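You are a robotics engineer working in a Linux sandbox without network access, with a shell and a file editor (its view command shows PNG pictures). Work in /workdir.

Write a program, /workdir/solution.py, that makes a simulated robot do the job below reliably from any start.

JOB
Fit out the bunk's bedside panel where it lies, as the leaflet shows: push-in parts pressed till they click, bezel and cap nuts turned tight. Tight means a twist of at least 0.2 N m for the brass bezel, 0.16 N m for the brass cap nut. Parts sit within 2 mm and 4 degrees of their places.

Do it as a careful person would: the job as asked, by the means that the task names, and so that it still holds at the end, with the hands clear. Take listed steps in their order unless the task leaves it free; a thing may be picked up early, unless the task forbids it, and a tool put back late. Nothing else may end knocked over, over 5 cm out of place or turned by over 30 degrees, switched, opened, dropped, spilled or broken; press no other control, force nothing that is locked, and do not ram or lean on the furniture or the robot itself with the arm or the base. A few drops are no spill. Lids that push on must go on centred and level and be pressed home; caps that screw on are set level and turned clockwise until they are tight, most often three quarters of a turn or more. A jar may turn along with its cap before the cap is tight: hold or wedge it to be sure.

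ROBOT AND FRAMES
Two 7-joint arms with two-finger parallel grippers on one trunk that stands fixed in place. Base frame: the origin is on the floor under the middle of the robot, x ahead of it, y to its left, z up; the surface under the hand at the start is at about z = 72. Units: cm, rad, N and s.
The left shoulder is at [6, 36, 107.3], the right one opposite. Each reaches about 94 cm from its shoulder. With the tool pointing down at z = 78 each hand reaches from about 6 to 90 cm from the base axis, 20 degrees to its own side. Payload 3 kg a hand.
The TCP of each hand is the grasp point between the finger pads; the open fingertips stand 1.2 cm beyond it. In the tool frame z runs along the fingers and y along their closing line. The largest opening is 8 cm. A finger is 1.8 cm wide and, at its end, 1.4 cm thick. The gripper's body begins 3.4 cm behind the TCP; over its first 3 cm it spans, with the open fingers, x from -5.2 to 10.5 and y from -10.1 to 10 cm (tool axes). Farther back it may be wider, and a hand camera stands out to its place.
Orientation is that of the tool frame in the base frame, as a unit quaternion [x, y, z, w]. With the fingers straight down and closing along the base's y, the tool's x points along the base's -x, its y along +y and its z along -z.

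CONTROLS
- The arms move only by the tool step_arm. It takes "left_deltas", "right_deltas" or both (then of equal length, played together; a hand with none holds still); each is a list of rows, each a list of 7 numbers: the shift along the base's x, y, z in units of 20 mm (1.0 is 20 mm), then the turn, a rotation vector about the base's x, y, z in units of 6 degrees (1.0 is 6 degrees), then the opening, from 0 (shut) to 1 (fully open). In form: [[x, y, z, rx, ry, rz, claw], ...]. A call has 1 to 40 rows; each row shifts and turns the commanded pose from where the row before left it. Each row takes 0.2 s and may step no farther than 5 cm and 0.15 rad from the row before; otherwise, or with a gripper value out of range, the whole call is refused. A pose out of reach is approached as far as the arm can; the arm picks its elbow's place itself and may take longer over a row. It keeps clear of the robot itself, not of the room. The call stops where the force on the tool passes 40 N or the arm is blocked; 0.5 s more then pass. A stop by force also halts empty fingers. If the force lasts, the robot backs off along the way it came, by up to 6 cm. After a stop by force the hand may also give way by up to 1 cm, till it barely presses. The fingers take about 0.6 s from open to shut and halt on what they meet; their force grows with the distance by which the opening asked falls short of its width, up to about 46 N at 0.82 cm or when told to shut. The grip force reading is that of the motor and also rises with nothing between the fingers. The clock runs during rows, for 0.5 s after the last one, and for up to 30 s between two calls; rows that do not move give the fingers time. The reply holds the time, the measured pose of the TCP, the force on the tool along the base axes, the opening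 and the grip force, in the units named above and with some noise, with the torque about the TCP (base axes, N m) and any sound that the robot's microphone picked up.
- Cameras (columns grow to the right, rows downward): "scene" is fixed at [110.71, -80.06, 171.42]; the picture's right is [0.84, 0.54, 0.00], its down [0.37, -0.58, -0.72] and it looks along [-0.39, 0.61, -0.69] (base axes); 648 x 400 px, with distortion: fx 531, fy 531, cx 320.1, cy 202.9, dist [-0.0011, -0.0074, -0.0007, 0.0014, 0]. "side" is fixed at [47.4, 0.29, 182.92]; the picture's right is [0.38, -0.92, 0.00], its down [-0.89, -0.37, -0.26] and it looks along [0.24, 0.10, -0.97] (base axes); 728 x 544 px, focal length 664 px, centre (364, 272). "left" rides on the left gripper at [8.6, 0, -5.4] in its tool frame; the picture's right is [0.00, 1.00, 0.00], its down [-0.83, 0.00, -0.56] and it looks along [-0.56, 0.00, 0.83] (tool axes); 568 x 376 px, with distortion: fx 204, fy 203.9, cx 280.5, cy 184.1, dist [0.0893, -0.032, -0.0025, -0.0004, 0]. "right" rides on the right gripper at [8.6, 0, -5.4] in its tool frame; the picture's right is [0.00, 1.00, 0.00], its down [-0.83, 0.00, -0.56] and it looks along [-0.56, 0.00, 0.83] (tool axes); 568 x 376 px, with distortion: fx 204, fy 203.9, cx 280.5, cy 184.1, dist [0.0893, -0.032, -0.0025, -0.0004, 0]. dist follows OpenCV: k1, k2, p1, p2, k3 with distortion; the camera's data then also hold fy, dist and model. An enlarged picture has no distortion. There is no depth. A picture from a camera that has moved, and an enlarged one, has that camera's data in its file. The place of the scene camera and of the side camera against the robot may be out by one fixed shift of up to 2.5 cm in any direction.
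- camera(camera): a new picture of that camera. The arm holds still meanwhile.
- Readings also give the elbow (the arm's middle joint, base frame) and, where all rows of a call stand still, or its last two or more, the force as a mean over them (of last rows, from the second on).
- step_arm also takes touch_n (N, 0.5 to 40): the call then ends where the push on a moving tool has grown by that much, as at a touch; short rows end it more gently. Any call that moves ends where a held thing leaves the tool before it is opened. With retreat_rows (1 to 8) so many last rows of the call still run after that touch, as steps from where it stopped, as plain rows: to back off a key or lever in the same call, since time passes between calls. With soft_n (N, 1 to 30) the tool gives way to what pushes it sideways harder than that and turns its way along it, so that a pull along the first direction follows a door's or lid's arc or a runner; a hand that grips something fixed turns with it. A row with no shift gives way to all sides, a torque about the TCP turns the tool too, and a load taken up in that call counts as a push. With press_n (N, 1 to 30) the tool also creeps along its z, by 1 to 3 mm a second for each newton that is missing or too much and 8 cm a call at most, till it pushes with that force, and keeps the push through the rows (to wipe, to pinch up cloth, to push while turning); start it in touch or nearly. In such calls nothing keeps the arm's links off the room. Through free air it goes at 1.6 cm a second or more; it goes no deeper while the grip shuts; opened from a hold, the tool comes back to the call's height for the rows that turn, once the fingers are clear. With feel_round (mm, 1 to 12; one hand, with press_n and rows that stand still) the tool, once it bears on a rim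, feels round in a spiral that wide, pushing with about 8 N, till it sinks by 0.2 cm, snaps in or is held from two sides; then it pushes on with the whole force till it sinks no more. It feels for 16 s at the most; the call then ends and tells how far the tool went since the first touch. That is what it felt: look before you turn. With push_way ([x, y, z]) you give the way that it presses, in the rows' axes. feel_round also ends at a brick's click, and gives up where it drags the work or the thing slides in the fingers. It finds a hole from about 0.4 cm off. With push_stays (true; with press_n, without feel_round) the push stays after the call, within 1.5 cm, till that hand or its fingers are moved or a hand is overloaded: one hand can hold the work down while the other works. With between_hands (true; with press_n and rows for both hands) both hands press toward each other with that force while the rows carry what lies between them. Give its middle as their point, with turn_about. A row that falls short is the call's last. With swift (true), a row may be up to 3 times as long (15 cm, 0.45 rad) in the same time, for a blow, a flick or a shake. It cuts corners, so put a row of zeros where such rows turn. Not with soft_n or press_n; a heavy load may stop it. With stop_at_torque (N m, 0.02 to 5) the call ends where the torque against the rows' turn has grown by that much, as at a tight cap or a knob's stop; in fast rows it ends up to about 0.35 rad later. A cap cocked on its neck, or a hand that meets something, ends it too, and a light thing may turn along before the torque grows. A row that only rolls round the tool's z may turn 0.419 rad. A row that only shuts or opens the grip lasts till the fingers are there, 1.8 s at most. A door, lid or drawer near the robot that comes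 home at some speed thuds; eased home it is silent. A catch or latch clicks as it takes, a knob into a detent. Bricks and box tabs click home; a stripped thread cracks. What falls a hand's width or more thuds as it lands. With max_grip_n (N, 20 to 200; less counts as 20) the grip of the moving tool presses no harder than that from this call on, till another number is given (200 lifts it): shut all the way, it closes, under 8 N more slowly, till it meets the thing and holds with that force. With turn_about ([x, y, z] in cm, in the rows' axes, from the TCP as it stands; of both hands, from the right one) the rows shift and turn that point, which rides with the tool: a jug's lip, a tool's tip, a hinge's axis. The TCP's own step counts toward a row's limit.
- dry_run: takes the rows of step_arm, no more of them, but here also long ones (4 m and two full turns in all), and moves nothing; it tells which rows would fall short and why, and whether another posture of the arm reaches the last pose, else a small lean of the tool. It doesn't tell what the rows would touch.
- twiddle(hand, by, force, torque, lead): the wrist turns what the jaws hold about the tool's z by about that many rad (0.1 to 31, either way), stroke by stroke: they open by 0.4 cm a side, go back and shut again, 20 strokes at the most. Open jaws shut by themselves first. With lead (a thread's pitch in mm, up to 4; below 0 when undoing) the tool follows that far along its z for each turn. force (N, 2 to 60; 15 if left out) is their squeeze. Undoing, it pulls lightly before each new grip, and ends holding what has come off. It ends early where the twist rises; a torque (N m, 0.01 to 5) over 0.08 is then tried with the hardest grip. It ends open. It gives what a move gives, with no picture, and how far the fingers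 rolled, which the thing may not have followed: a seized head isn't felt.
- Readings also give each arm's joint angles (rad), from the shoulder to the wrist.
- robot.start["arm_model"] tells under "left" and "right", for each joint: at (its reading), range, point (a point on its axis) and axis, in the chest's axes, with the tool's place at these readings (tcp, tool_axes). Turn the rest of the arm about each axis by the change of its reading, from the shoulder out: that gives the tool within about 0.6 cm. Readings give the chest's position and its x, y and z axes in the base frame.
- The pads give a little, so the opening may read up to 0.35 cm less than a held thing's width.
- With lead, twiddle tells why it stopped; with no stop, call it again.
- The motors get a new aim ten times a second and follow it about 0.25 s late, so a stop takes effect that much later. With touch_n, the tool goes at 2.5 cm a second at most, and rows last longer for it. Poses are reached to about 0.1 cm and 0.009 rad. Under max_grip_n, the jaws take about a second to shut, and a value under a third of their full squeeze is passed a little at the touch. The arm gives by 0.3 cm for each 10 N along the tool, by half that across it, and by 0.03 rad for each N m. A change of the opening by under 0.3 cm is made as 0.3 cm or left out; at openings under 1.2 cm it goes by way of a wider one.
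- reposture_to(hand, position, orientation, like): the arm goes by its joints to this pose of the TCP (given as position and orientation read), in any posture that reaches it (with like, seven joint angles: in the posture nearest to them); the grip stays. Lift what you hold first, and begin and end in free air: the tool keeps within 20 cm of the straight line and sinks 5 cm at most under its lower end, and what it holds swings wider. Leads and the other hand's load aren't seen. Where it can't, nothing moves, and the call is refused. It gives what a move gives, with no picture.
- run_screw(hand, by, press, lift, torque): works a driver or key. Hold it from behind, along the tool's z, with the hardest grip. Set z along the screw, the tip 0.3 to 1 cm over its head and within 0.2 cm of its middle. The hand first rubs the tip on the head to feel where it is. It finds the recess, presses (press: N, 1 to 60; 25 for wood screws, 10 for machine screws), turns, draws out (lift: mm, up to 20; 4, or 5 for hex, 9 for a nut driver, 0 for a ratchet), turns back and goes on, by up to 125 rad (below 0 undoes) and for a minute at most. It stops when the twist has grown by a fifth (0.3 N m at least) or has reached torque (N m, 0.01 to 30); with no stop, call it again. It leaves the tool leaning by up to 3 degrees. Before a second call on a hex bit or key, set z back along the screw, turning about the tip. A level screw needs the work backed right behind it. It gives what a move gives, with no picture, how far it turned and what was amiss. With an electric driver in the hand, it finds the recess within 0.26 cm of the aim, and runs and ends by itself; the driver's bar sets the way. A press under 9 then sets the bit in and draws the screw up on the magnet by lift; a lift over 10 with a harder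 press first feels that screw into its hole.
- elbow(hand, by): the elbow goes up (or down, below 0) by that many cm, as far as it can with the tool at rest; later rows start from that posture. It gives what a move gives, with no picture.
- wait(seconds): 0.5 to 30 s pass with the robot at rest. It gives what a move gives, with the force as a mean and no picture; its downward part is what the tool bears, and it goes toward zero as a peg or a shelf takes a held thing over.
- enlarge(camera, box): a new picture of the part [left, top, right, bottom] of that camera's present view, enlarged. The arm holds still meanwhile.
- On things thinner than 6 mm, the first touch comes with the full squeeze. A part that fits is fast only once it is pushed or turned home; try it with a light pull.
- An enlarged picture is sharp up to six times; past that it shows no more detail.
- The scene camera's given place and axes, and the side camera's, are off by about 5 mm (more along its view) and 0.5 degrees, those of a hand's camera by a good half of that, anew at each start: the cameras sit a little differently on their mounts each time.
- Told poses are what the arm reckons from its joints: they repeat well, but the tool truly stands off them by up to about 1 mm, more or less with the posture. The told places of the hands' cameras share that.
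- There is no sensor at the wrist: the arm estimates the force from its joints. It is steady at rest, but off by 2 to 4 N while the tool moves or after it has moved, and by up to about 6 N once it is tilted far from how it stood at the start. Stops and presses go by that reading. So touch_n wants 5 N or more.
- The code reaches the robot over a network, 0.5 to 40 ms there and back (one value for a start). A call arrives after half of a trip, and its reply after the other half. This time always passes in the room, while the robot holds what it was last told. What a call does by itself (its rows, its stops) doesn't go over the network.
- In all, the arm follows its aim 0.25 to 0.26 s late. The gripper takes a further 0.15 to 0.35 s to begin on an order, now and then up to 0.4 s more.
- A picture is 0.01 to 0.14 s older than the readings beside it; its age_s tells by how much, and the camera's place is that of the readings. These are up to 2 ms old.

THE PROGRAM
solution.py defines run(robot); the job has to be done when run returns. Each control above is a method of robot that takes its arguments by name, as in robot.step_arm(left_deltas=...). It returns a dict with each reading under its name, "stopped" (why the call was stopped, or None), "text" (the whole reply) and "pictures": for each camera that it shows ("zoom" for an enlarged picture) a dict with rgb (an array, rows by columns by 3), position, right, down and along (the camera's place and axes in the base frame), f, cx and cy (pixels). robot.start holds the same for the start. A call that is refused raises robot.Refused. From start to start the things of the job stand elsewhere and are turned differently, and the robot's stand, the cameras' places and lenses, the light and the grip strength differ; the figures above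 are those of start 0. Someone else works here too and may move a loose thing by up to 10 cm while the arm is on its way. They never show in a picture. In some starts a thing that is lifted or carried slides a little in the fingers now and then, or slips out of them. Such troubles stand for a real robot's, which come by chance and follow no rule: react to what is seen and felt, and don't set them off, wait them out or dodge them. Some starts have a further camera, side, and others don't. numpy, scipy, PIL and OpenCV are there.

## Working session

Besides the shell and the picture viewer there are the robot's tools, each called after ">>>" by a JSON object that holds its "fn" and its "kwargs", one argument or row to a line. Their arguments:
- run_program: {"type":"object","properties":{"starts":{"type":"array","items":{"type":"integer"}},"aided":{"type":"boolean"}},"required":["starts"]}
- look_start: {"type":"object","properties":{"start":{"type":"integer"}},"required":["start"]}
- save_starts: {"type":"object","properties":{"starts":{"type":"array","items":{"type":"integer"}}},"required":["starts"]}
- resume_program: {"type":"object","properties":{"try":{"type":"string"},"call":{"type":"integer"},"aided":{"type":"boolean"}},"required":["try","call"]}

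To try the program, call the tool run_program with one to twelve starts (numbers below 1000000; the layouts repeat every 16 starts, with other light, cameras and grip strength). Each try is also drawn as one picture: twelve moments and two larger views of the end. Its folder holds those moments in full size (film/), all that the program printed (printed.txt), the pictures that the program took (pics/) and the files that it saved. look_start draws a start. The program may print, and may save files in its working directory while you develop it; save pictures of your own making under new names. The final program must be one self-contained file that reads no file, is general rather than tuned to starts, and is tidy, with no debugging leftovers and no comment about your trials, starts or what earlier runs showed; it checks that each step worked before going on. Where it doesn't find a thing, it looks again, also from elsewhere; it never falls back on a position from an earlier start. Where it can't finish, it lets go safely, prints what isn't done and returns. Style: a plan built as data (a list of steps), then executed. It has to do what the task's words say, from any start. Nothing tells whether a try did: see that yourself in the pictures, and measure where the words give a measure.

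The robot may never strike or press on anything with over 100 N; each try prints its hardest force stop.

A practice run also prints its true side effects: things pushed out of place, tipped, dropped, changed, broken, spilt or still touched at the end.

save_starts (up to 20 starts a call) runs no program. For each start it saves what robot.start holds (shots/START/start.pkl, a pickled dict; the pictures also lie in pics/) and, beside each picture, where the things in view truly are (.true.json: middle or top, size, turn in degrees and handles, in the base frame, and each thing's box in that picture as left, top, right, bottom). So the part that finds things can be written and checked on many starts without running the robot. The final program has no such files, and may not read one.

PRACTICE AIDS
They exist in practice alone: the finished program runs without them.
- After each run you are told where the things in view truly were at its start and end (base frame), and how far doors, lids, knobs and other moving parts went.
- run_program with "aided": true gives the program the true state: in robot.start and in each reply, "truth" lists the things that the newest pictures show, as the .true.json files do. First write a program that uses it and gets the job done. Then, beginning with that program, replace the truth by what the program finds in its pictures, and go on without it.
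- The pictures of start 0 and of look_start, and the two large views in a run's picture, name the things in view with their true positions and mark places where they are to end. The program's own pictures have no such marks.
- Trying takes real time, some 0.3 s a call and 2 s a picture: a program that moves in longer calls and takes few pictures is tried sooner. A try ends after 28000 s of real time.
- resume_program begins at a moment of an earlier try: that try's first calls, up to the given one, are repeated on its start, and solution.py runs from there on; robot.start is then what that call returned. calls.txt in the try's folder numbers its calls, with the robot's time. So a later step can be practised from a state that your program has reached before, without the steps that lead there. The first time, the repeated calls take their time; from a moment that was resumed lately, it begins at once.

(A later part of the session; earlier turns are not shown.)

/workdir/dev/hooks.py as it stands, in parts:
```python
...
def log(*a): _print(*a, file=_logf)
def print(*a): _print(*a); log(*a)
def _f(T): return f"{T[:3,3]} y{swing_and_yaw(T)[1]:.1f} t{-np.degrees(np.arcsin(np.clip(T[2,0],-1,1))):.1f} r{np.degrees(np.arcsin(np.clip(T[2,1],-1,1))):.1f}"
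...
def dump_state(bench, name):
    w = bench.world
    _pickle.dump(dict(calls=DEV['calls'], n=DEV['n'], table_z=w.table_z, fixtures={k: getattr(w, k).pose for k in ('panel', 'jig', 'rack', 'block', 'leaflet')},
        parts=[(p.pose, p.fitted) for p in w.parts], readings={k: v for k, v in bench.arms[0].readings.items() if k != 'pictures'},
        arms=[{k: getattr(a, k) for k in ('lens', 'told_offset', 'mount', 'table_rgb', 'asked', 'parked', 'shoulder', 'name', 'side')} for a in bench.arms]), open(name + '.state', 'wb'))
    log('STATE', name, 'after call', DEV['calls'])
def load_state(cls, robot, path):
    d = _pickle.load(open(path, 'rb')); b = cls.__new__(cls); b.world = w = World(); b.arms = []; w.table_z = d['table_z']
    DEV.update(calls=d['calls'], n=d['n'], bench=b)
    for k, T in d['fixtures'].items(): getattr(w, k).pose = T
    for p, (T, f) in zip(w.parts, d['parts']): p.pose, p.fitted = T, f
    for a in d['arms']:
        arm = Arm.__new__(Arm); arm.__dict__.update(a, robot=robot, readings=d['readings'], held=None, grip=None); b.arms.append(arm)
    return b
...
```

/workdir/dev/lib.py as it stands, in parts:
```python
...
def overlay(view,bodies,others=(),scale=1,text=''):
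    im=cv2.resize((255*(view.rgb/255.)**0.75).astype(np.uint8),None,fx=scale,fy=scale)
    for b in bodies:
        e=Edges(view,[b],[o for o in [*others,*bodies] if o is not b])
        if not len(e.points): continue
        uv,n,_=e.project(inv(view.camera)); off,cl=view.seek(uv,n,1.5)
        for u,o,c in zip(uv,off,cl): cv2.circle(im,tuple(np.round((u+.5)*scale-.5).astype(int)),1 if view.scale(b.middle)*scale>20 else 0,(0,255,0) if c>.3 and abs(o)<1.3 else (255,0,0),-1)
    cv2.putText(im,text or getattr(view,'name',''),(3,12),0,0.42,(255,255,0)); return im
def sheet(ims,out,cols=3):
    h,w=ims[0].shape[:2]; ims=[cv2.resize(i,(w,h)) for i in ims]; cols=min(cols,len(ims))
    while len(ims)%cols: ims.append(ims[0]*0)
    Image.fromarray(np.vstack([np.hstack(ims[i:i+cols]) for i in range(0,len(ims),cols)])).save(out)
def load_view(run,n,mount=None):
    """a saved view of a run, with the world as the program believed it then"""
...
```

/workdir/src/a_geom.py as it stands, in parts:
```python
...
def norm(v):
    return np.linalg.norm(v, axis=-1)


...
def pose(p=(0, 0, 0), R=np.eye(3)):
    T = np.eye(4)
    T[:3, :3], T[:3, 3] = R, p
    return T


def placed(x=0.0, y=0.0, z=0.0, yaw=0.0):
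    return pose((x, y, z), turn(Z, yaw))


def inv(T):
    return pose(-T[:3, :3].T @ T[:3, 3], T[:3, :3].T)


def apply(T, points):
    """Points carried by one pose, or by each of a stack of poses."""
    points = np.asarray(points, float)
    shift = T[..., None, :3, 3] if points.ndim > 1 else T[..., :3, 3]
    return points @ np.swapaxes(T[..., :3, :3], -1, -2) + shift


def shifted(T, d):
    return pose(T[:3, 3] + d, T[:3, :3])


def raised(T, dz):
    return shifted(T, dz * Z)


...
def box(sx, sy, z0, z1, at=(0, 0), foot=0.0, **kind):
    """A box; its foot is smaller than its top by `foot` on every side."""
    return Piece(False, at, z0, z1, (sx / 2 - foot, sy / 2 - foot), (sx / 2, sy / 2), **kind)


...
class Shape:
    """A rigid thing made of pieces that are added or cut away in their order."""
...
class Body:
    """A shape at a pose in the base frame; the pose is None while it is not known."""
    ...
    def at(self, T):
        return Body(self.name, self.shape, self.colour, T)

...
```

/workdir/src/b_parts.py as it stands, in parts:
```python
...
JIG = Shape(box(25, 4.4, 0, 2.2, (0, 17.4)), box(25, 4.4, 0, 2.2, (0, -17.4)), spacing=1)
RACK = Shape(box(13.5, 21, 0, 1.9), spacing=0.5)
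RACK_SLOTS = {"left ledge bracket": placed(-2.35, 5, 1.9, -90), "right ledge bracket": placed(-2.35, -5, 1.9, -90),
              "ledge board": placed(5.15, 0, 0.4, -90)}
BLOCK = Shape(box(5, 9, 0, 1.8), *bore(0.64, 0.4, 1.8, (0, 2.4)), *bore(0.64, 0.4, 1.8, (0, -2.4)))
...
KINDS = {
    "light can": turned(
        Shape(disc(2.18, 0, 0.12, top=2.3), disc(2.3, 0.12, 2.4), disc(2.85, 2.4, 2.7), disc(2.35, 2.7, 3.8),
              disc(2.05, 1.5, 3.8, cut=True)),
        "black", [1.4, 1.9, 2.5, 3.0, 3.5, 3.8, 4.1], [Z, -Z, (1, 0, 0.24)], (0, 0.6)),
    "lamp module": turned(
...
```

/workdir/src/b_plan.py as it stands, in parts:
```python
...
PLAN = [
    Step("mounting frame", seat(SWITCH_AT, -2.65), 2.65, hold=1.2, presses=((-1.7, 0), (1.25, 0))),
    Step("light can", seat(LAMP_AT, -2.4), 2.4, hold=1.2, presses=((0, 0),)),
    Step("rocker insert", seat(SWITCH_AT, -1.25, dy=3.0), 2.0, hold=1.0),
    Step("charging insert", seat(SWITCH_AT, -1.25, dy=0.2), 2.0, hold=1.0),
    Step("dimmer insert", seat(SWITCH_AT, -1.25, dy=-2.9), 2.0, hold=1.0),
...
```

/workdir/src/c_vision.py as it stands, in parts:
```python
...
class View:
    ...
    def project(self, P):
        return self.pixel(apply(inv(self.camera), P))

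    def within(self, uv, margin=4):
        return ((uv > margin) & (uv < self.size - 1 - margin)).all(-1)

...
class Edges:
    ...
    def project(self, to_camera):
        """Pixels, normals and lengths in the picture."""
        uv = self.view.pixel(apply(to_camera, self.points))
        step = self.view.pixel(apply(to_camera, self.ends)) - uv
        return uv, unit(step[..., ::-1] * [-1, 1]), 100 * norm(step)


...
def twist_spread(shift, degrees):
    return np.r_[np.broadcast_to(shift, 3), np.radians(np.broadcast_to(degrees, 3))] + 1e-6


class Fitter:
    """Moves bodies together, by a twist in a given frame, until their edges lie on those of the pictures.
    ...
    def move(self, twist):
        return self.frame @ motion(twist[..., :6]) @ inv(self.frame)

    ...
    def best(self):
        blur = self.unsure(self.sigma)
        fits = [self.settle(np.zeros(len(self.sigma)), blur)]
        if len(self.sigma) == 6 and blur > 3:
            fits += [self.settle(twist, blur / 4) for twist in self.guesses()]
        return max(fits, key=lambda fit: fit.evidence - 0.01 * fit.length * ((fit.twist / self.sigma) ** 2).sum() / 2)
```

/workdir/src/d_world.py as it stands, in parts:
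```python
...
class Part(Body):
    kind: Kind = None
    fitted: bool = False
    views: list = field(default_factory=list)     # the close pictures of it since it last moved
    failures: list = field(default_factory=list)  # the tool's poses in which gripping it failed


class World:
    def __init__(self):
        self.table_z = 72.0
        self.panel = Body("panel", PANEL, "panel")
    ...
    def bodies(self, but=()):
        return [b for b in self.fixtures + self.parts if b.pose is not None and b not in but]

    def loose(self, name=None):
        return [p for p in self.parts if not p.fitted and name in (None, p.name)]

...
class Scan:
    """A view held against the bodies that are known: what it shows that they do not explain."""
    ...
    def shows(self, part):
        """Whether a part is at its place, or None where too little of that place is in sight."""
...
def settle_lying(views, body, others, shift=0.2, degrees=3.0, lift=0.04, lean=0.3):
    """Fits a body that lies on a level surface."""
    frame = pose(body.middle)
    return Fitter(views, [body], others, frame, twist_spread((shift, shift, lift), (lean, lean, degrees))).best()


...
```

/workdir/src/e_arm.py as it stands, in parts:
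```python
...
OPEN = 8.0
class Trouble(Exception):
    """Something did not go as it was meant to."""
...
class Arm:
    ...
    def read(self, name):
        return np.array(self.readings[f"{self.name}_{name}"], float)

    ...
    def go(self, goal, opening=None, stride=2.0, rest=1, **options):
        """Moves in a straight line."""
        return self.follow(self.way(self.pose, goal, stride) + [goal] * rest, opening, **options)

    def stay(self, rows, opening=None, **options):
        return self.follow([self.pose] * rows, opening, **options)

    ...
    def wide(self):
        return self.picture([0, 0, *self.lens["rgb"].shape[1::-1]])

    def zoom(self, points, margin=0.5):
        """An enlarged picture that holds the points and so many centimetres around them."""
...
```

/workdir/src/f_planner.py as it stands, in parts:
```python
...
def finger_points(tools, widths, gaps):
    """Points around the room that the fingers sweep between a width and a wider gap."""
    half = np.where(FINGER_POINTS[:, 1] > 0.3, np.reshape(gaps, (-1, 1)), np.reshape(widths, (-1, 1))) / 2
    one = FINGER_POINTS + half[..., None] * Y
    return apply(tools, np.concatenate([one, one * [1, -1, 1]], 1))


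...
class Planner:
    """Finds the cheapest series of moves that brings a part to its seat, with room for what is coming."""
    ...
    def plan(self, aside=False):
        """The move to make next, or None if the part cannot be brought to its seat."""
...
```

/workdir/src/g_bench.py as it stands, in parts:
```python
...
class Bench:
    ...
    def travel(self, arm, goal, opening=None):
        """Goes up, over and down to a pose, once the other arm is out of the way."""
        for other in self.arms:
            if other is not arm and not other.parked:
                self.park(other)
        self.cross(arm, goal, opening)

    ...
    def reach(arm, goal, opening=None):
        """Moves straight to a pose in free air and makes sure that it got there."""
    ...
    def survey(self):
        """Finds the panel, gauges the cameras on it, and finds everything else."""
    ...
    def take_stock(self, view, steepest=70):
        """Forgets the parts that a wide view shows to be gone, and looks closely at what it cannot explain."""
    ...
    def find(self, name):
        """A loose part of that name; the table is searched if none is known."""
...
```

```bash
cd /workdir && cat src/g_bench.py dev/hooks.py dev/r_survey.py dev/build.sh dev/lib.py dev/show.py dev/t_plan.py
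```

```text
# ------------------------------------------------- going about and looking

# Where a hand looks from: x, y towards its own side, z, its yaw towards its own side, and its tilt.
OVERVIEW = [(70, 45, 100, 0, -15), (70, 20, 100, 0, -15)]
LOOKOUTS = OVERVIEW + [(68, -2, 98, 0, -15), (74, 35, 93, -90, -15), (74, 8, 93, -90, -15), (60, 60, 96, 0, -15),
                       (58, 30, 92, 0, -15), (58, 2, 92, 0, -15), (72, 20, 95, 90, -20)]


class Bench:
    """The two arms and what they know of the things before them."""

    def __init__(self, robot):
        readings = dict(robot.start)
        self.arms = [Arm(robot, readings, name) for name in ("left", "right")]
        self.world = World()

    def travel(self, arm, goal, opening=None):
        """Goes up, over and down to a pose, once the other arm is out of the way."""
        for other in self.arms:
            if other is not arm and not other.parked:
                self.park(other)
        self.cross(arm, goal, opening)

    def cross(self, arm, goal, opening=None):
        start = arm.pose
        level = Heights(self.world, [arm.held]).cruise(arm, arm.way(start, goal, 1.5))
        up, over = (raised(T, max(level - T[2, 3], 0)) for T in (start, goal))
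        for stop, gap in ((up, None), (over, opening), (goal, opening)):
            if norm(stop[:3, 3] - arm.pose[:3, 3]) > 0.15 or stop is over:
                self.reach(arm, stop, gap)

    @staticmethod
    def reach(arm, goal, opening=None):
        """Moves straight to a pose in free air and makes sure that it got there."""
        for _ in range(2):
            reply = arm.go(goal, opening, stride=3.0 if arm.held else 4.0)
            off = inv(goal) @ arm.pose
            if reply["stopped"]:
                raise Trouble(f"the {arm.name} arm was stopped: {reply['stopped']}")
            if norm(off[:3, 3]) < 0.5 and norm(rotvec(off[:3, :3])) < 0.05:
                return
        raise Trouble(f"the {arm.name} arm fell short of a pose")

    def park(self, arm):
        self.cross(arm, pointing((45, 52 * arm.side, 100), -30 * arm.side), None if arm.held else OPEN)
        arm.parked = True

    def look_from(self, arm, lookout):
        x, y, z, yaw, tilt = lookout
        self.travel(arm, pointing((x, y * arm.side, z), yaw * arm.side, tilt), OPEN)
        return arm.wide()

    def survey(self):
        """Finds the panel, gauges the cameras on it, and finds everything else."""
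        world, views = self.world, []
        for arm in self.arms:
            views += [self.look_from(arm, lookout) for lookout in OVERVIEW]
            table = grid(spread(55, 90, 1), arm.side * spread(10, 60, 1), [world.table_z])
            seen = views[-2].project(table[views[-2].sees(table, [])])
            arm.table_rgb = np.median(sample(views[-2].levels[0], seen[None])[0], 0)
        inner = views[1::2]
        world.set_panel(self.find_fixture(inner, world.panel, PANEL_HEIGHT, (64, 80), (-28, 28), 30))
        gauged = {arm: self.gauge_camera(arm, [view for view in views if view.arm is arm]) for arm in self.arms[::-1]}
        twist = sum(twist for twist, _ in gauged.values()) / 2
        world.set_panel(world.panel.pose @ motion(twist))
        views = [view for _, own in gauged.values() for view in own]
        y = world.panel.pose[1, 3]
        for body, xs, ys, most in ((world.leaflet, (86, 106), (y - 14, y + 14), 27),
                                   (world.rack, (64, 90), (y + 24, y + 44), 15),
                                   (world.block, (64, 90), (y - 44, y - 22), 15)):
            body.pose = self.find_fixture(views, body, 0, xs, ys, most)
        for name, slot in RACK_SLOTS.items():
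            world.loose(name)[0].pose = world.rack.pose @ slot
        for arm in self.arms:
            for lookout in OVERVIEW[::-1]:
                self.take_stock(self.look_from(arm, lookout), steepest=50)

    def find_fixture(self, views, body, z, xs, ys, most_yaw):
        """Searches a region of the table for a large thing, by its colour and then by its edges."""
        world, spot = self.world, np.array([np.mean(xs), np.mean(ys), self.world.table_z])
        views = sorted(views, key=lambda view: norm(view.project(spot) - view.centre))[:4]
        scans = [Scan(view, world) for view in views]
        found = body.at(find_large(scans, body, world.table_z + z, xs, ys, (-most_yaw, most_yaw)))
        return settle_lying(views, found, world.bodies(), 0.5, 2.0, 0.02, 0.02).move @ found.pose

    def gauge_camera(self, arm, views):
        """Fits a camera's mount to views of the panel from all round; gives the panel's correction and the views."""
        panel = self.world.panel
        spot = panel.pose[:3, 3] - 2 * X - arm.shoulder
        spot = arm.shoulder + spot * min(1, 72 / norm(spot[:2]))
        for yaw, tilt, height in ((70, 15, 17), (0, -15, 21), (-60, 10, 15), (-125, -10, 19)):
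            yaw = heading(spot - arm.shoulder) + arm.side * yaw
            self.travel(arm, pointing((*spot[:2], panel.pose[2, 3] + height), yaw, tilt), OPEN)
            views = [*views, arm.wide()]
        seen = panel.at(panel.pose)
        for _ in range(2):
            sigma = np.r_[twist_spread(0.5, (0.02, 0.02, 1)), twist_spread(0.25, 0.3)]
            fit = Fitter(views, [seen], [], seen.pose, sigma).best()
            seen.pose, arm.mount = fit.move @ seen.pose, arm.mount @ motion(fit.twist[6:])
        if fit.quality < 0.5:
            raise Trouble("the panel was not found")
        change = inv(panel.pose) @ seen.pose
        return np.r_[change[:3, 3], rotvec(change[:3, :3])], views

    def take_stock(self, view, steepest=70):
        """Forgets the parts that a wide view shows to be gone, and looks closely at what it cannot explain."""
        world, arm = self.world, view.arm
        scan = Scan(view, world)
        for part in world.loose():
            if part.pose is not None and part is not arm.held and scan.shows(part) is False:
                part.pose, part.views, part.failures = None, [], []
        tried = []
        while missing := [part for part in world.loose() if part.pose is None]:
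            blobs = [blob for blob in Scan(view, world).blobs({part.colour for part in missing})
                     if angle_between(blob.middle - view.eye, -Z) < steepest
                     and all(hue != blob.hue or norm(blob.middle - spot) > 1.5 for hue, spot in tried)]
            if not blobs:
                break
            tried.append((blobs[0].hue, blobs[0].middle))
            close = Scan(arm.zoom(blobs[0].behind, 1.5), world)
            blob = min((blob for blob in close.blobs({part.colour for part in missing}) if blob.hue == blobs[0].hue),
                       key=lambda blob: norm(blob.middle - blobs[0].middle) - np.sqrt(blob.area), default=None)
            match = blob and identify(close, blob, {part.name for part in world.loose()})
            for part in [part for part in missing if match and match.good and part.name == match.name][:1]:
                part.pose, part.views = match.pose, [close.view]

    def find(self, name):
        """A loose part of that name; the table is searched if none is known."""
        for arm, lookout in [(None, None), *((arm, at) for at in LOOKOUTS for arm in self.arms)]:
            if arm:
                self.take_stock(self.look_from(arm, lookout))
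            known = [part for part in self.world.loose(name) if part.pose is not None]
            if known:
                return known
        raise Trouble(f"the {name} is nowhere to be seen")


# ===== DEV HOOKS =====
import pickle as _pickle, time as _time, os as _os, traceback as _tb
from PIL import Image as _Image
np.set_printoptions(precision=2, suppress=True, linewidth=200)
DEV = dict(n=0, calls=0, bench=None, tag='', verbose=True)
_print = print
_logf = open('log.txt', 'w', buffering=1)
def log(*a): _print(*a, file=_logf)
def print(*a): _print(*a); log(*a)
def _f(T): return f"{T[:3,3]} y{swing_and_yaw(T)[1]:.1f} t{-np.degrees(np.arcsin(np.clip(T[2,0],-1,1))):.1f} r{np.degrees(np.arcsin(np.clip(T[2,1],-1,1))):.1f}"
_call = Arm.call
def _logged(self, control, **k):
    r = _call(self, control, **k); DEV['calls'] += 1
    opts = {a: b for a, b in k.items() if not a.endswith('deltas')}
    rows = len(k.get(self.name + '_deltas', []))
    extra = [l for l in r['text'].split('\n') if not l.split(':')[0].strip().startswith(('left_', 'right_', 'chest', 'clock', 'left joints', 'right joints'))]
    log(f"   #{DEV['calls']} {r['clock']:.0f}s {self.name[0]} {control[:4]}{rows} {opts or ''} -> {_f(self.pose)} w{self.opening:.2f} F{self.read('contact_force')} M{self.read('wrist_torque')}", '|'.join(extra)[:420])
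    return r
Arm.call = _logged
_picture = Arm.picture
def _saved(self, box):
    v = _picture(self, box); DEV['n'] += 1; DEV['calls'] += 1; v.number = DEV['n']
    name = f"v{DEV['n']:03d}"
    _Image.fromarray(v.rgb).save(name + '.png')
    w = DEV['bench'].world
    _pickle.dump(dict(arm=self.name, focal=v.focal, centre=v.centre, tool=v.tool, opening=self.opening, mount=self.mount, table_rgb=self.table_rgb,
                      held=w.parts.index(self.held) if self.held else None, grip=self.grip, table_z=w.table_z, tag=DEV['tag'],
                      fixtures={k: getattr(w, k).pose for k in ('panel', 'jig', 'rack', 'block', 'leaflet')},
                      parts=[(p.pose, p.fitted) for p in w.parts], truth=self.readings.get('truth')), open(name + '.pkl', 'wb'))
    log(f"   #{DEV['calls']} {name} {self.name[0]} zoom{v.focal/204:.1f} {DEV['tag']}")
    return v
Arm.picture = _saved
_best = Fitter.best
def _best_logged(self):
    f = _best(self)
    if DEV['verbose']: log(f"      fit {[b.name for b in self.bodies][:2]} views{[getattr(v,'number',0) for v in self.views]} shift{f.twist[:3]} turn{np.degrees(f.twist[3:6])} q{f.quality:.2f} len{f.length:.0f}", f.twist[6:9] if len(f.twist) > 6 else '')
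    return f
Fitter.best = _best_logged
_identify = identify
def identify(scan, blob, names):
    DEV['verbose'] = False; t = _time.process_time()
    m = _identify(scan, blob, names); DEV['verbose'] = True
    log(f"      identify {list(HUES)[blob.hue]} {blob.area:.0f} at{blob.middle}:", m and f"{m.name} {apply(m.pose, KINDS[m.name].shape.middle)} up{m.pose[2,:3]} x{heading(m.pose[:3,0]):.0f} z{heading(m.pose[:3,2]):.0f} score{m.score:.1f} cover{m.cover:.2f} q{m.quality:.2f} sight{m.in_sight:.2f} good={m.good}", f"{_time.process_time()-t:.1f}s")
    return m
_init = Bench.__init__
def _init_logged(self, robot):
    _init(self, robot); DEV['bench'] = self
Bench.__init__ = _init_logged
def dump_state(bench, name):
    w = bench.world
    _pickle.dump(dict(calls=DEV['calls'], n=DEV['n'], table_z=w.table_z, fixtures={k: getattr(w, k).pose for k in ('panel', 'jig', 'rack', 'block', 'leaflet')},
        parts=[(p.pose, p.fitted) for p in w.parts], readings={k: v for k, v in bench.arms[0].readings.items() if k != 'pictures'},
        arms=[{k: getattr(a, k) for k in ('lens', 'told_offset', 'mount', 'table_rgb', 'asked', 'parked', 'shoulder', 'name', 'side')} for a in bench.arms]), open(name + '.state', 'wb'))
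    log('STATE', name, 'after call', DEV['calls'])
def load_state(cls, robot, path):
    d = _pickle.load(open(path, 'rb')); b = cls.__new__(cls); b.world = w = World(); b.arms = []; w.table_z = d['table_z']
    DEV.update(calls=d['calls'], n=d['n'], bench=b)
    for k, T in d['fixtures'].items(): getattr(w, k).pose = T
    for p, (T, f) in zip(w.parts, d['parts']): p.pose, p.fitted = T, f
    for a in d['arms']:
        arm = Arm.__new__(Arm); arm.__dict__.update(a, robot=robot, readings=d['readings'], held=None, grip=None); b.arms.append(arm)
    return b
def list_parts(w):
    for k in ('panel', 'rack', 'block', 'leaflet'): T = getattr(w, k).pose; log('  ', k, T[:3, 3], round(float(heading(T[:3, 0])), 1))
    for p in w.parts: log('  ', p.name, None if p.pose is None else f"{p.middle} up{p.pose[2,:3]} x{heading(p.pose[:3,0]):.0f} z{heading(p.pose[:3,2]):.0f}")
def run(robot):
    b = Bench(robot); t=_time.process_time()
    b.survey(); list_parts(b.world); dump_state(b, 'survey'); print('cpu',_time.process_time()-t)
#!/bin/bash
# dev build: sources + hooks + a runner
cd /workdir; if [ "$1" == final ]; then cat src/*.py > solution.py; else cat src/*.py dev/hooks.py "$@" > solution.py; fi; python -m py_compile solution.py && rm -rf __pycache__; wc -l solution.py
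"""development helpers: load the modules into one namespace, load saved pictures"""
import glob, pickle, json, sys, time
from types import SimpleNamespace
from PIL import Image
for _f in sorted(glob.glob('/workdir/src/*.py')):
    exec(compile(open(_f).read(), _f, 'exec'), globals())
np.set_printoptions(precision=3, suppress=True, linewidth=170)
YC=[6.5,16.5,6.5,-8.5,6.5,-8.5,-13.5,6.5,1.5,-8.5,-3.5,-3.5,-3.5,-3.5,-3.5,1.5]
def start_of(s): return pickle.load(open(f'/workdir/shots/{s}/start.pkl','rb'))
def fake_arms(s):
    D=start_of(s); out={}
    for h in ('left','right'):
        out[h]=SimpleNamespace(name=h,mount=MOUNT.copy(),opening=8,told_offset=D[h+'_position']-(camera_pose(D['pictures'][h])@inv(MOUNT))[:3,3],white=np.ones(3))
    return out
def old_view(f,arms):
    d=pickle.load(open(f+'.pkl','rb')); d['rgb']=np.array(Image.open(f+'.png').convert('RGB')); a=arms[d['cam']]; a.opening=d[d['cam']+'_w']
    v=View(d,a); v.name=f.split('/')[-1]; return v
def truth_of(s):
    out=[]
    for c in ('scene','side','left','right'):
        try: T=json.load(open(f'/workdir/shots/{s}/pics/000_{c}.true.json'))['things']
        except FileNotFoundError: continue
        for t in T:
            if not any(u['name']==t['name'] and u['centre']==t['centre'] for u in out): out.append(t)
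    return out
def true_pose(t):
    k=KINDS[t['name']]; R=turn(Z,t['yaw'])@(turn(Y,-90) if t['tilt']>45 else np.eye(3))
    z=t['foot_top_z'][0]-(k.shape.hull@R.T)[:,2].min()
    return pose([*(np.array(t['centre'])-R@k.shape.middle)[:2],z],R)
def overlay(view,bodies,others=(),scale=1,text=''):
    im=cv2.resize((255*(view.rgb/255.)**0.75).astype(np.uint8),None,fx=scale,fy=scale)
    for b in bodies:
        e=Edges(view,[b],[o for o in [*others,*bodies] if o is not b])
        if not len(e.points): continue
        uv,n,_=e.project(inv(view.camera)); off,cl=view.seek(uv,n,1.5)
        for u,o,c in zip(uv,off,cl): cv2.circle(im,tuple(np.round((u+.5)*scale-.5).astype(int)),1 if view.scale(b.middle)*scale>20 else 0,(0,255,0) if c>.3 and abs(o)<1.3 else (255,0,0),-1)
    cv2.putText(im,text or getattr(view,'name',''),(3,12),0,0.42,(255,255,0)); return im
def sheet(ims,out,cols=3):
    h,w=ims[0].shape[:2]; ims=[cv2.resize(i,(w,h)) for i in ims]; cols=min(cols,len(ims))
    while len(ims)%cols: ims.append(ims[0]*0)
    Image.fromarray(np.vstack([np.hstack(ims[i:i+cols]) for i in range(0,len(ims),cols)])).save(out)
def load_view(run,n,mount=None):
    """a saved view of a run, with the world as the program believed it then"""
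    f=glob.glob(f'/workdir/runs/{run}*/v{n:03d}.pkl')[0]; d=pickle.load(open(f,'rb'))
    arm=SimpleNamespace(name=d['arm'],mount=d['mount'] if mount is None else mount,opening=d['opening'],told_offset=np.zeros(3),table_rgb=d['table_rgb'],grip=d['grip'])
    cam=d['tool']@MOUNT
    v=View(dict(rgb=np.array(Image.open(f[:-4]+'.png').convert('RGB')),f=d['focal'],cx=d['centre'][0]+.5,cy=d['centre'][1],position=cam[:3,3],right=cam[:3,0],down=cam[:3,1],along=cam[:3,2]),arm)
    v.name=f"{run} v{n} {d['tag']}"; v.d=d; w=World(); w.table_z=d['table_z']
    for k,T in d['fixtures'].items(): getattr(w,k).pose=T
    for p,(T,fit) in zip(w.parts,d['parts']): p.pose,p.fitted=T,fit
    v.held=None if d['held'] is None else w.parts[d['held']]
    if v.held: v.held.pose=v.tool@d['grip']
    return v,w
"""python show.py run cols n n n ... : saved views with the believed world drawn in"""
from lib import *
ims=[]
for a in sys.argv[3:]:
    run,n=(a.split(':') if ':' in a else (sys.argv[1],a)); raw=n.endswith('r'); n=int(n.rstrip('r'))
    v,w=load_view(run,n); ims.append(overlay(v,[] if raw else w.bodies()))
sheet(ims,'/tmp/a.png',int(sys.argv[2]))
from lib import *
def true_world(s):
    w=World(); yc=YC[s]
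    w.set_panel(placed(72,yc,75.15)); w.rack.pose=placed(78.25,yc+32,72); w.block.pose=placed(80,yc-29.5,72)
    w.leaflet.pose=placed(96,yc,72)
    T=truth_of(s)
    for p in w.parts:
        t=[t for t in T if t['name']==p.name]
        if t: p.pose=true_pose(t[0]); T.remove(t[0])
    return w
def arms_of(s):
    D=start_of(s); rb=SimpleNamespace(start=D); rd=dict(D); return [Arm(rb,rd,h) for h in ('left','right')]
def describe(m,p):
    a=p.pose@m.grasp; b=m.goal@m.grasp
    f=lambda T:f"{np.round(T[:3,3],1)} yaw{swing_and_yaw(T)[1]:.0f} tilt{-np.degrees(np.arcsin(T[2,0])):.0f} slack{m.arm.posture(T).slack:.2f}"
    return f"{m.arm.name[0]} g{np.round(m.grasp[:3,3],2)} w{m.width:.2f} | {f(a)} -> {'SEAT' if m.place.step else 'block' if m.place.host else 'put'} {f(b)} cost {m.cost:.1f}{' ROUGH' if m.rough else ''}"
if __name__=='__main__':
  for k,v in KINDS.items():
    t=time.time(); g=grasps_of(v)
    if len(sys.argv)<3: print(k,len(g.tools),np.round(np.percentile(g.costs,[0,50,100]),1),np.unique(np.round(g.widths,1)),round(time.time()-t,1))
  rnd=np.random.default_rng(1)
  for s in map(int,sys.argv[1:]):
    w=true_world(s); arms=arms_of(s); print('START',s)
    for p in w.parts:
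        if p.name=='peg':
            for _ in range(200):
                T=placed(rnd.uniform(56,88),YC[s]-rnd.uniform(22,45),72,rnd.uniform(0,360))@p.kind.rests[0]; H=Heights(w)
                if H.over(H.roomy,apply(T,p.shape.hull)).min()>-0.02 and norm(T[:2,3]-[6,-36])<84: p.pose=T; break
    ghost=lambda st:Body('',KINDS[st.part].shape,'',w.panel.pose@st.seat)
    for n,(p,st) in enumerate(zip(w.parts,PLAN)):
        if p.pose is None: print('no pose',p.name); continue
        for j in range(n+1,18):
            q=w.parts[j]
            if n>=8 and q.pose is not None and not Planner(w,arms,q,PLAN[j],[ghost(st)]).can_grip() and Planner(w,arms,q,PLAN[j]).can_grip():
                m=Planner(w,arms,q,PLAN[j],[ghost(x) for x in PLAN[n:j]]).plan(aside=True)
                print('  ASIDE',q.name,describe(m,q) if m else None)
                if m: q.pose=m.goal
        for i in range(5):
            t=time.time(); m=Planner(w,arms,p,st).plan()
            if m is None: print('  NO PLAN',p.name,p.pose[:3,3]); break
            print(' ',p.name[-12:].ljust(12),describe(m,p),f'{time.time()-t:.1f}s'); p.pose=m.goal
            if m.place.step: break
        p.pose=w.panel.pose@st.seat; p.fitted=True
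```

View /workdir/start0/pics/000_scene.png

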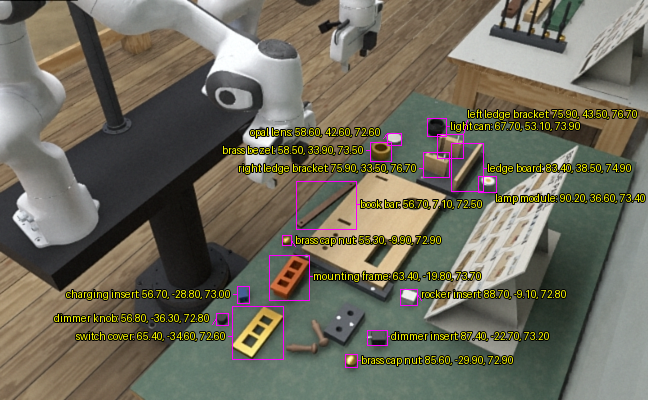

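```bash
cd /workdir && ls runs runs/008_start0 | head -120; grep -n "rack\|'panel'" runs/008_start0/log.txt | head; ls runs/00[1-3]*/ | head -80
```

```text
runs:
001_start0
003_start0
004_start0
005_start0
006_start1
006_start11
006_start3
006_start6
007_start0
007_start1
008_start0
008_start1

runs/008_start0:
calls.txt
film
film.png
log.txt
pics
printed.txt
solution.py
survey.state
v001.pkl
v001.png
v002.pkl
v002.png
v003.pkl
v003.png
v004.pkl
v004.png
v005.pkl
v005.png
v006.pkl
v006.png
v007.pkl
v007.png
v008.pkl
v008.png
v009.pkl
v009.png
v010.pkl
v010.png
v011.pkl
v011.png
v012.pkl
v012.png
v013.pkl
v013.png
v014.pkl
v014.png
v015.pkl
v015.png
v016.pkl
v016.png
v017.pkl
v017.png
v018.pkl
v018.png
v019.pkl
v019.png
v020.pkl
v020.png
v021.pkl
v021.png
v022.pkl
v022.png
v023.pkl
v023.png
v024.pkl
v024.png
v025.pkl
v025.png
v026.pkl
v026.png
v027.pkl
v027.png
v028.pkl
v028.png
v029.pkl
v029.png
v030.pkl
v030.png
v031.pkl
v031.png
v032.pkl
v032.png
v033.pkl
v033.png
v034.pkl
v034.png
v035.pkl
v035.png
v036.pkl
v036.png
v037.pkl
v037.png
v038.pkl
v038.png
v039.pkl
v039.png
v040.pkl
v040.png
v041.pkl
v041.png
v042.pkl
v042.png
v043.pkl
v043.png
v044.pkl
v044.png
v045.pkl
v045.png
v046.pkl
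v046.png
11:      fit ['panel'] views[4, 2] shift[-0.02 -0.13 -0.02] turn[ 0.01 -0.    0.26] q0.73 len2605 
21:      fit ['panel'] views[3, 4, 5, 6, 7, 8] shift[-0.03 -0.08  0.05] turn[ 0.01  0.   -0.28] q0.90 len8089 [0.08 0.12 0.13]
22:      fit ['panel'] views[3, 4, 5, 6, 7, 8] shift[ 0. -0. -0.] turn[ 0.01  0.   -0.  ] q0.90 len8070 [-0.    0.01  0.  ]
32:      fit ['panel'] views[1, 2, 9, 10, 11, 12] shift[-0.01 -0.12  0.04] turn[ 0.    0.   -0.25] q0.92 len7546 [ 0.04 -0.14 -0.26]
33:      fit ['panel'] views[1, 2, 9, 10, 11, 12] shift[ 0. -0.  0.] turn[ 0.  0. -0.] q0.92 len7648 [ 0.  0. -0.]
35:      fit ['rack'] views[1, 9, 7, 2] shift[-0.39 -0.04 -0.01] turn[0.   0.   2.34] q0.74 len1498 
99:   rack [79.61 38.48 72.02] 0.1
112:   left ledge bracket [77.25 43.48 76.72] up[-0. -0.  1.] x-90 z-65
113:   right ledge bracket [77.27 33.48 76.72] up[-0. -0.  1.] x-90 z-65
runs/001_start0/:
calls.txt
film
film.png
leaf0.png
leaf1.png
leaf2.png
leaf3.png
leaf4.png
leaf5.png
leaf_all.png
leftparts.png
panel.png
pics
printed.txt
rightparts.png
solution.py

runs/003_start0/:
L_full.pkl
L_full.png
L_tall.pkl
L_tall.png
L_wide.pkl
L_wide.png
brass_bezel_side.pkl
brass_bezel_side.png
brass_bezel_top.pkl
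brass_bezel_top.png
brass_cap_nut_side.pkl
brass_cap_nut_side.png
brass_cap_nut_top.pkl
brass_cap_nut_top.png
calls.txt
charging_insert_side.pkl
charging_insert_side.png
charging_insert_top.pkl
charging_insert_top.png
dimmer_insert_side.pkl
dimmer_insert_side.png
dimmer_insert_top.pkl
dimmer_insert_top.png
dimmer_knob_side.pkl
dimmer_knob_side.png
dimmer_knob_top.pkl
dimmer_knob_top.png
film
film.png
lamp_module_side.pkl
lamp_module_side.png
lamp_module_top.pkl
lamp_module_top.png
left_ledge_bracket_side.pkl
left_ledge_bracket_side.png
left_ledge_bracket_top.pkl
left_ledge_bracket_top.png
light_can_side.pkl
light_can_side.png
light_can_top.pkl
light_can_top.png
mounting_frame_side.pkl
mounting_frame_side.png
mounting_frame_top.pkl
mounting_frame_top.png
opal_lens_side.pkl
opal_lens_side.png
opal_lens_top.pkl
opal_lens_top.png
pics
printed.txt
right_ledge_bracket_side.pkl
right_ledge_bracket_side.png
right_ledge_bracket_top.pkl
right_ledge_bracket_top.png
rocker_insert_side.pkl
rocker_insert_side.png
rocker_insert_top.pkl
rocker_insert_top.png
solution.py
switch_cover_side.pkl
```

```bash
cd /workdir/dev && python show.py 008_start0 2 1 2 7 8 && python -c "
import json
d=json.load(open('/workdir/shots/0/pics/000_scene.true.json'))
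for t in d['things'][:4]: print(t)
print([k for k in d])"
```

```text
{'name': 'opal lens', 'centre': [58.6, 42.6, 72.6], 'size': [4.6, 4.6, 1.3], 'yaw': -104.0, 'tilt': 0, 'foot_top_z': [72.0, 73.3], 'box': [387, 133, 401, 145]}
{'name': 'ledge board', 'centre': [83.4, 38.5, 74.9], 'size': [19.3, 1.0, 5.0], 'yaw': -90.0, 'tilt': 0, 'foot_top_z': [72.4, 77.4], 'box': [451, 143, 483, 191]}
{'name': 'book bar', 'centre': [56.7, 7.1, 72.5], 'size': [22.4, 1.8, 1.0], 'yaw': 81.0, 'tilt': 0, 'foot_top_z': [72.0, 73.0], 'box': [296, 181, 356, 229]}
{'name': 'light can', 'centre': [67.7, 53.1, 73.9], 'size': [5.7, 5.7, 3.8], 'yaw': -85.0, 'tilt': 0, 'foot_top_z': [72.0, 75.8], 'box': [427, 118, 446, 136]}
['time_s', 'things']
```

View /workdir/runs/001_start0/leaf_all.png

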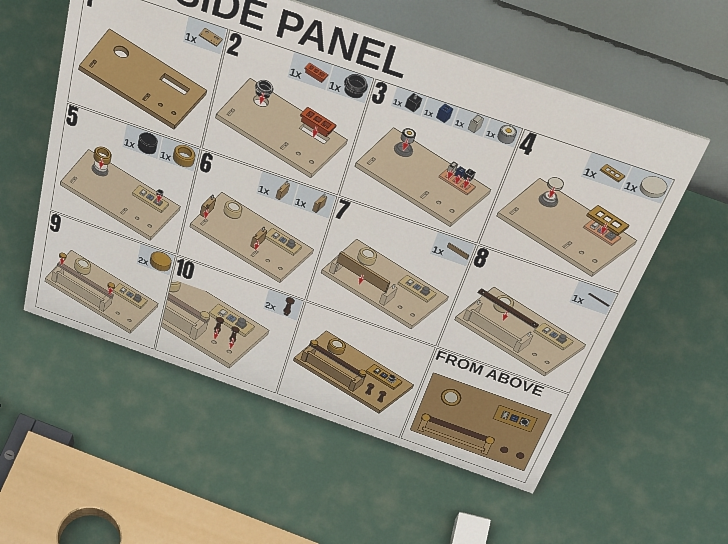

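```bash
cd /workdir/dev && grep -n "v0[0-9][0-9] l zoom1.0" ../runs/008_start0/log.txt | head -20; python show.py 008_start0 2 13 1 9 7
```

```text
3:   #3 v001 l zoom1.0 
5:   #5 v002 l zoom1.0 
25:   #22 v009 l zoom1.0 
27:   #24 v010 l zoom1.0 
29:   #26 v011 l zoom1.0 
31:   #28 v012 l zoom1.0 
38:   #30 v013 l zoom1.0 
72:   #52 v034 l zoom1.0 
```

View /tmp/a.png

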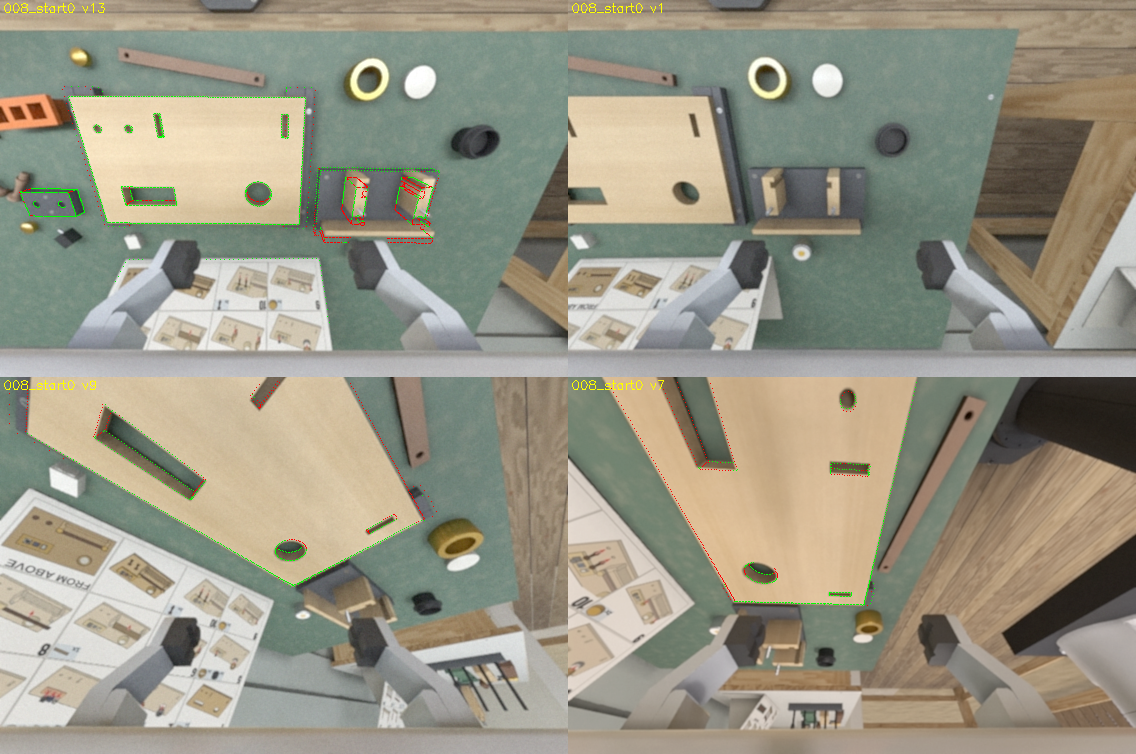

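```bash
cd /workdir/dev && cat > t_rack.py <<'E'
from lib import *
ims=[]
for run,yc in (('008_start0',6.5),):
  vs=[int(f[-7:-4]) for f in sorted(glob.glob(f'/workdir/runs/{run}/v*.pkl'))]
  last,wl=load_view(run,13)
  for n in vs:
    v,w=load_view(run,n)
    if v.arm.name=='left': v.arm.mount=last.arm.mount
    spot=np.array([78,yc+32,74])
    if v.arm.name=='left' and v.within(v.project(spot),30) and n in (1,2,9,10,11,12,13,34):
        rack=Body('rack',Shape(box(12,21,0,1.9),spacing=.3),'rack',placed(78.9,yc+32,72))
        bs=[rack]+[Body(k,KINDS[k].shape,'',T) for k,T in (('left ledge bracket',placed(75.9,yc+37,73.9,-90)),('right ledge bracket',placed(75.9,yc+27,73.9,-90)),('ledge board',placed(83.4,yc+32,72.4,-90)))]
        im=overlay(v,bs,scale=3); u=(v.project(spot)*3).astype(int); x0=np.clip(u[0]-250,0,im.shape[1]-500); y0=np.clip(u[1]-190,0,im.shape[0]-380)
        ims.append(im[y0:y0+380,x0:x0+500])
sheet(ims,'/tmp/a.png',3)
E
python t_rack.py
```

```text
(no output)
```

View /tmp/a.png

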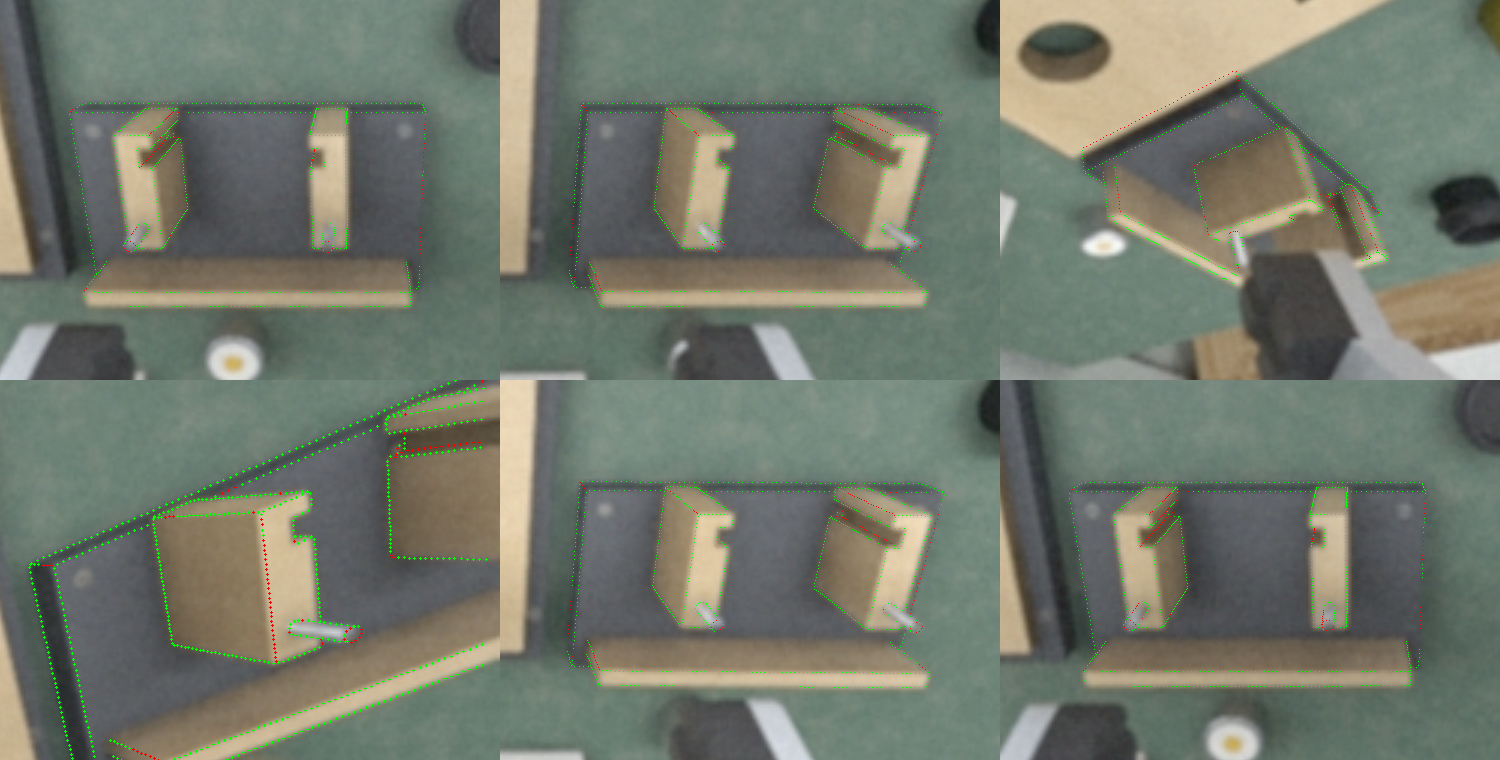

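```bash
cd /workdir && python - <<'E'
import re
p='src/b_parts.py'; s=open(p).read()
s=s.replace('box(13.5, 21, 0, 1.9)','box(12, 21, 0, 1.9)').replace('placed(-2.35, 5,','placed(-3, 5,').replace('placed(-2.35, -5,','placed(-3, -5,').replace('placed(5.15, 0,','placed(4.5, 0,')
open(p,'w').write(s)
E
cat > src/h_hands.py <<'E'


# ---------------------------------------------------- taking up and carrying

class Hands(Bench):
    """Takes parts up and brings them over their places."""

    def sight(self, arm, part, shift, degrees):
        """Corrects the pose of a lying part from close by, or forgets it if the part is not there."""
        world, view = self.world, arm.zoom(apply(part.pose, part.shape.corners), 2 * shift + 0.4)
        fit = settle_lying([view], part, world.bodies([part]), shift, degrees)
        part.pose = fit.move @ part.pose
        if fit.quality < 0.35 or Scan(view, world, [part]).shows(part) is False:
            part.forget()
            self.take_stock(arm.wide())
            raise Trouble(f"the {part.name} is not where it was")
        part.views.append(view)

    def pick(self, part, move):
        arm = move.arm
        self.travel(arm, raised(part.pose @ move.grasp, 7), OPEN)
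        self.sight(arm, part, 0.25, 3.0)
        tool = part.pose @ move.grasp
        tips = finger_points(tool[None], move.width, move.gap)[0]
        depth = max(apply(part.pose, part.shape.hull)[:, 2].max() - tips[:, 2].min(), 0)
        self.reach(arm, raised(tool, min(depth + 0.6, 5)), move.gap)
        self.sight(arm, part, 0.08, 1.0)
        tool = part.pose @ move.grasp
        self.reach(arm, raised(tool, min(depth + 0.4, 5)))
        part.failures.append(tool)
        arm.go(tool, stride=0.8, touch_n=10)
        off = apply(inv(tool), arm.pose[:3, 3])
        if norm(off) > 0.35:
            raise Trouble(f"the fingers met something beside the {part.name}")
        arm.stay(4, 0.0)
        if not -0.5 < arm.opening - move.width < 0.3:
            raise Trouble(f"the {part.name} was not gripped")
        arm.held, arm.grip = part, shifted(inv(move.grasp), off * [-1, 0, -1])
        part.views, part.failures = [], []
        self.reach(arm, raised(arm.pose, 2.5))

    def check_grip(self, arm, view, others):
        """Corrects the pose of the held part in the hand."""
        part = arm.held
        fit = Fitter([view], [part], others, arm.pose, twist_spread((0.12, 0.04, 0.08), (0.7, 2.5, 0.7))).best()
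        part.pose = fit.move @ part.pose
        arm.grip = inv(arm.pose) @ part.pose

    def line_up(self, arm, move):
        """Brings the held part just over its hole, by pictures that show both; gives the part's goal."""
        part, place, goal = arm.held, move.place, move.goal
        others = self.world.bodies([part])
        hosts = [place.host] + [p for p in self.world.parts if p.fitted]
        self.travel(arm, raised(goal, place.travel + 2.5) @ inv(arm.grip))
        for height, doubt in ((0.5, 0.15), (0.3, 0.06)):
            corners = [apply(T, part.shape.corners) for T in (part.pose, raised(goal, place.travel - 1))]
            view = arm.zoom(np.vstack(corners), 0.7)
            self.check_grip(arm, view, others)
            correction = goal @ inv(move.goal)
            seen = [host.at(correction @ host.pose) for host in hosts]
            rest = [part] + [body for body in others if body not in hosts]
            sigma = twist_spread((doubt, doubt, 0.01), (0.02, 0.02, 0.3))
            goal = Fitter([view], seen, rest, pose(goal[:3, 3]), sigma).best().move @ goal
            self.reach(arm, raised(goal, place.travel + height) @ inv(arm.grip))
        return goal
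E
python - <<'E'
p='/workdir/src/d_world.py'; s=open(p).read()
s=s.replace('''gripping it failed

''','''gripping it failed

    def forget(self):
        self.pose, self.views, self.failures = None, [], []

''',1)
open(p,'w').write(s)
p='/workdir/src/g_bench.py'; s=open(p).read()
s=s.replace('part.pose, part.views, part.failures = None, [], []','part.forget()')
open(p,'w').write(s)
E
cat > dev/r_x1.py <<'E'
def describe(m,p):
    return f"{m.arm.name[0]} g{m.grasp[:3,3]} w{m.width:.2f} | {_f(p.pose@m.grasp)} -> {'SEAT' if m.place.step else 'block' if m.place.host else 'put'} {_f(m.goal@m.grasp)} cost {m.cost:.1f}{' ROUGH' if m.rough else ''}"
def run(robot):
    b = load_state(Hands, robot, '/workdir/runs/008_start0/survey.state'); w=b.world
    w.rack.pose=shifted(w.rack.pose,(-0.75,0,0))
    for name, slot in RACK_SLOTS.items(): w.loose(name)[0].pose = w.rack.pose @ slot
    for step in PLAN[:2]:
        for attempt in range(3):
            try:
                part=b.find(step.part)[0]; move=Planner(w,b.arms,part,step).plan(); log('MOVE',part.name,describe(move,part))
                b.pick(part,move); break
            except Trouble as t: log('TROUBLE',t)
        arm=move.arm
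        goal=b.line_up(arm,move); log('goal',goal[:3,3], 'nominal', move.goal[:3,3])
        tool=goal@inv(arm.grip); log('home tool',_f(tool))
        r=arm.go(raised(tool,-0.1),stride=0.4,touch_n=8); log(r['text']); log(list(r))
        for n in (10,15,20,25,30):
            r=arm.stay(5,press_n=n); log('depth left',arm.pose[2,3]-tool[2,3])
            if 'click' in r['text']: log(r['text']); break
        arm.stay(2)
        arm.zoom(apply(part.pose,part.shape.corners),1)
        arm.held=None; part.pose=move.goal; part.fitted=True
        arm.stay(3,move.gap); b.reach(arm,raised(arm.pose,6)); arm.zoom(apply(part.pose,part.shape.corners),1)
    dump_state(b,'two')
E
dev/build.sh dev/r_x1.py
```

```text
1699 solution.py
```

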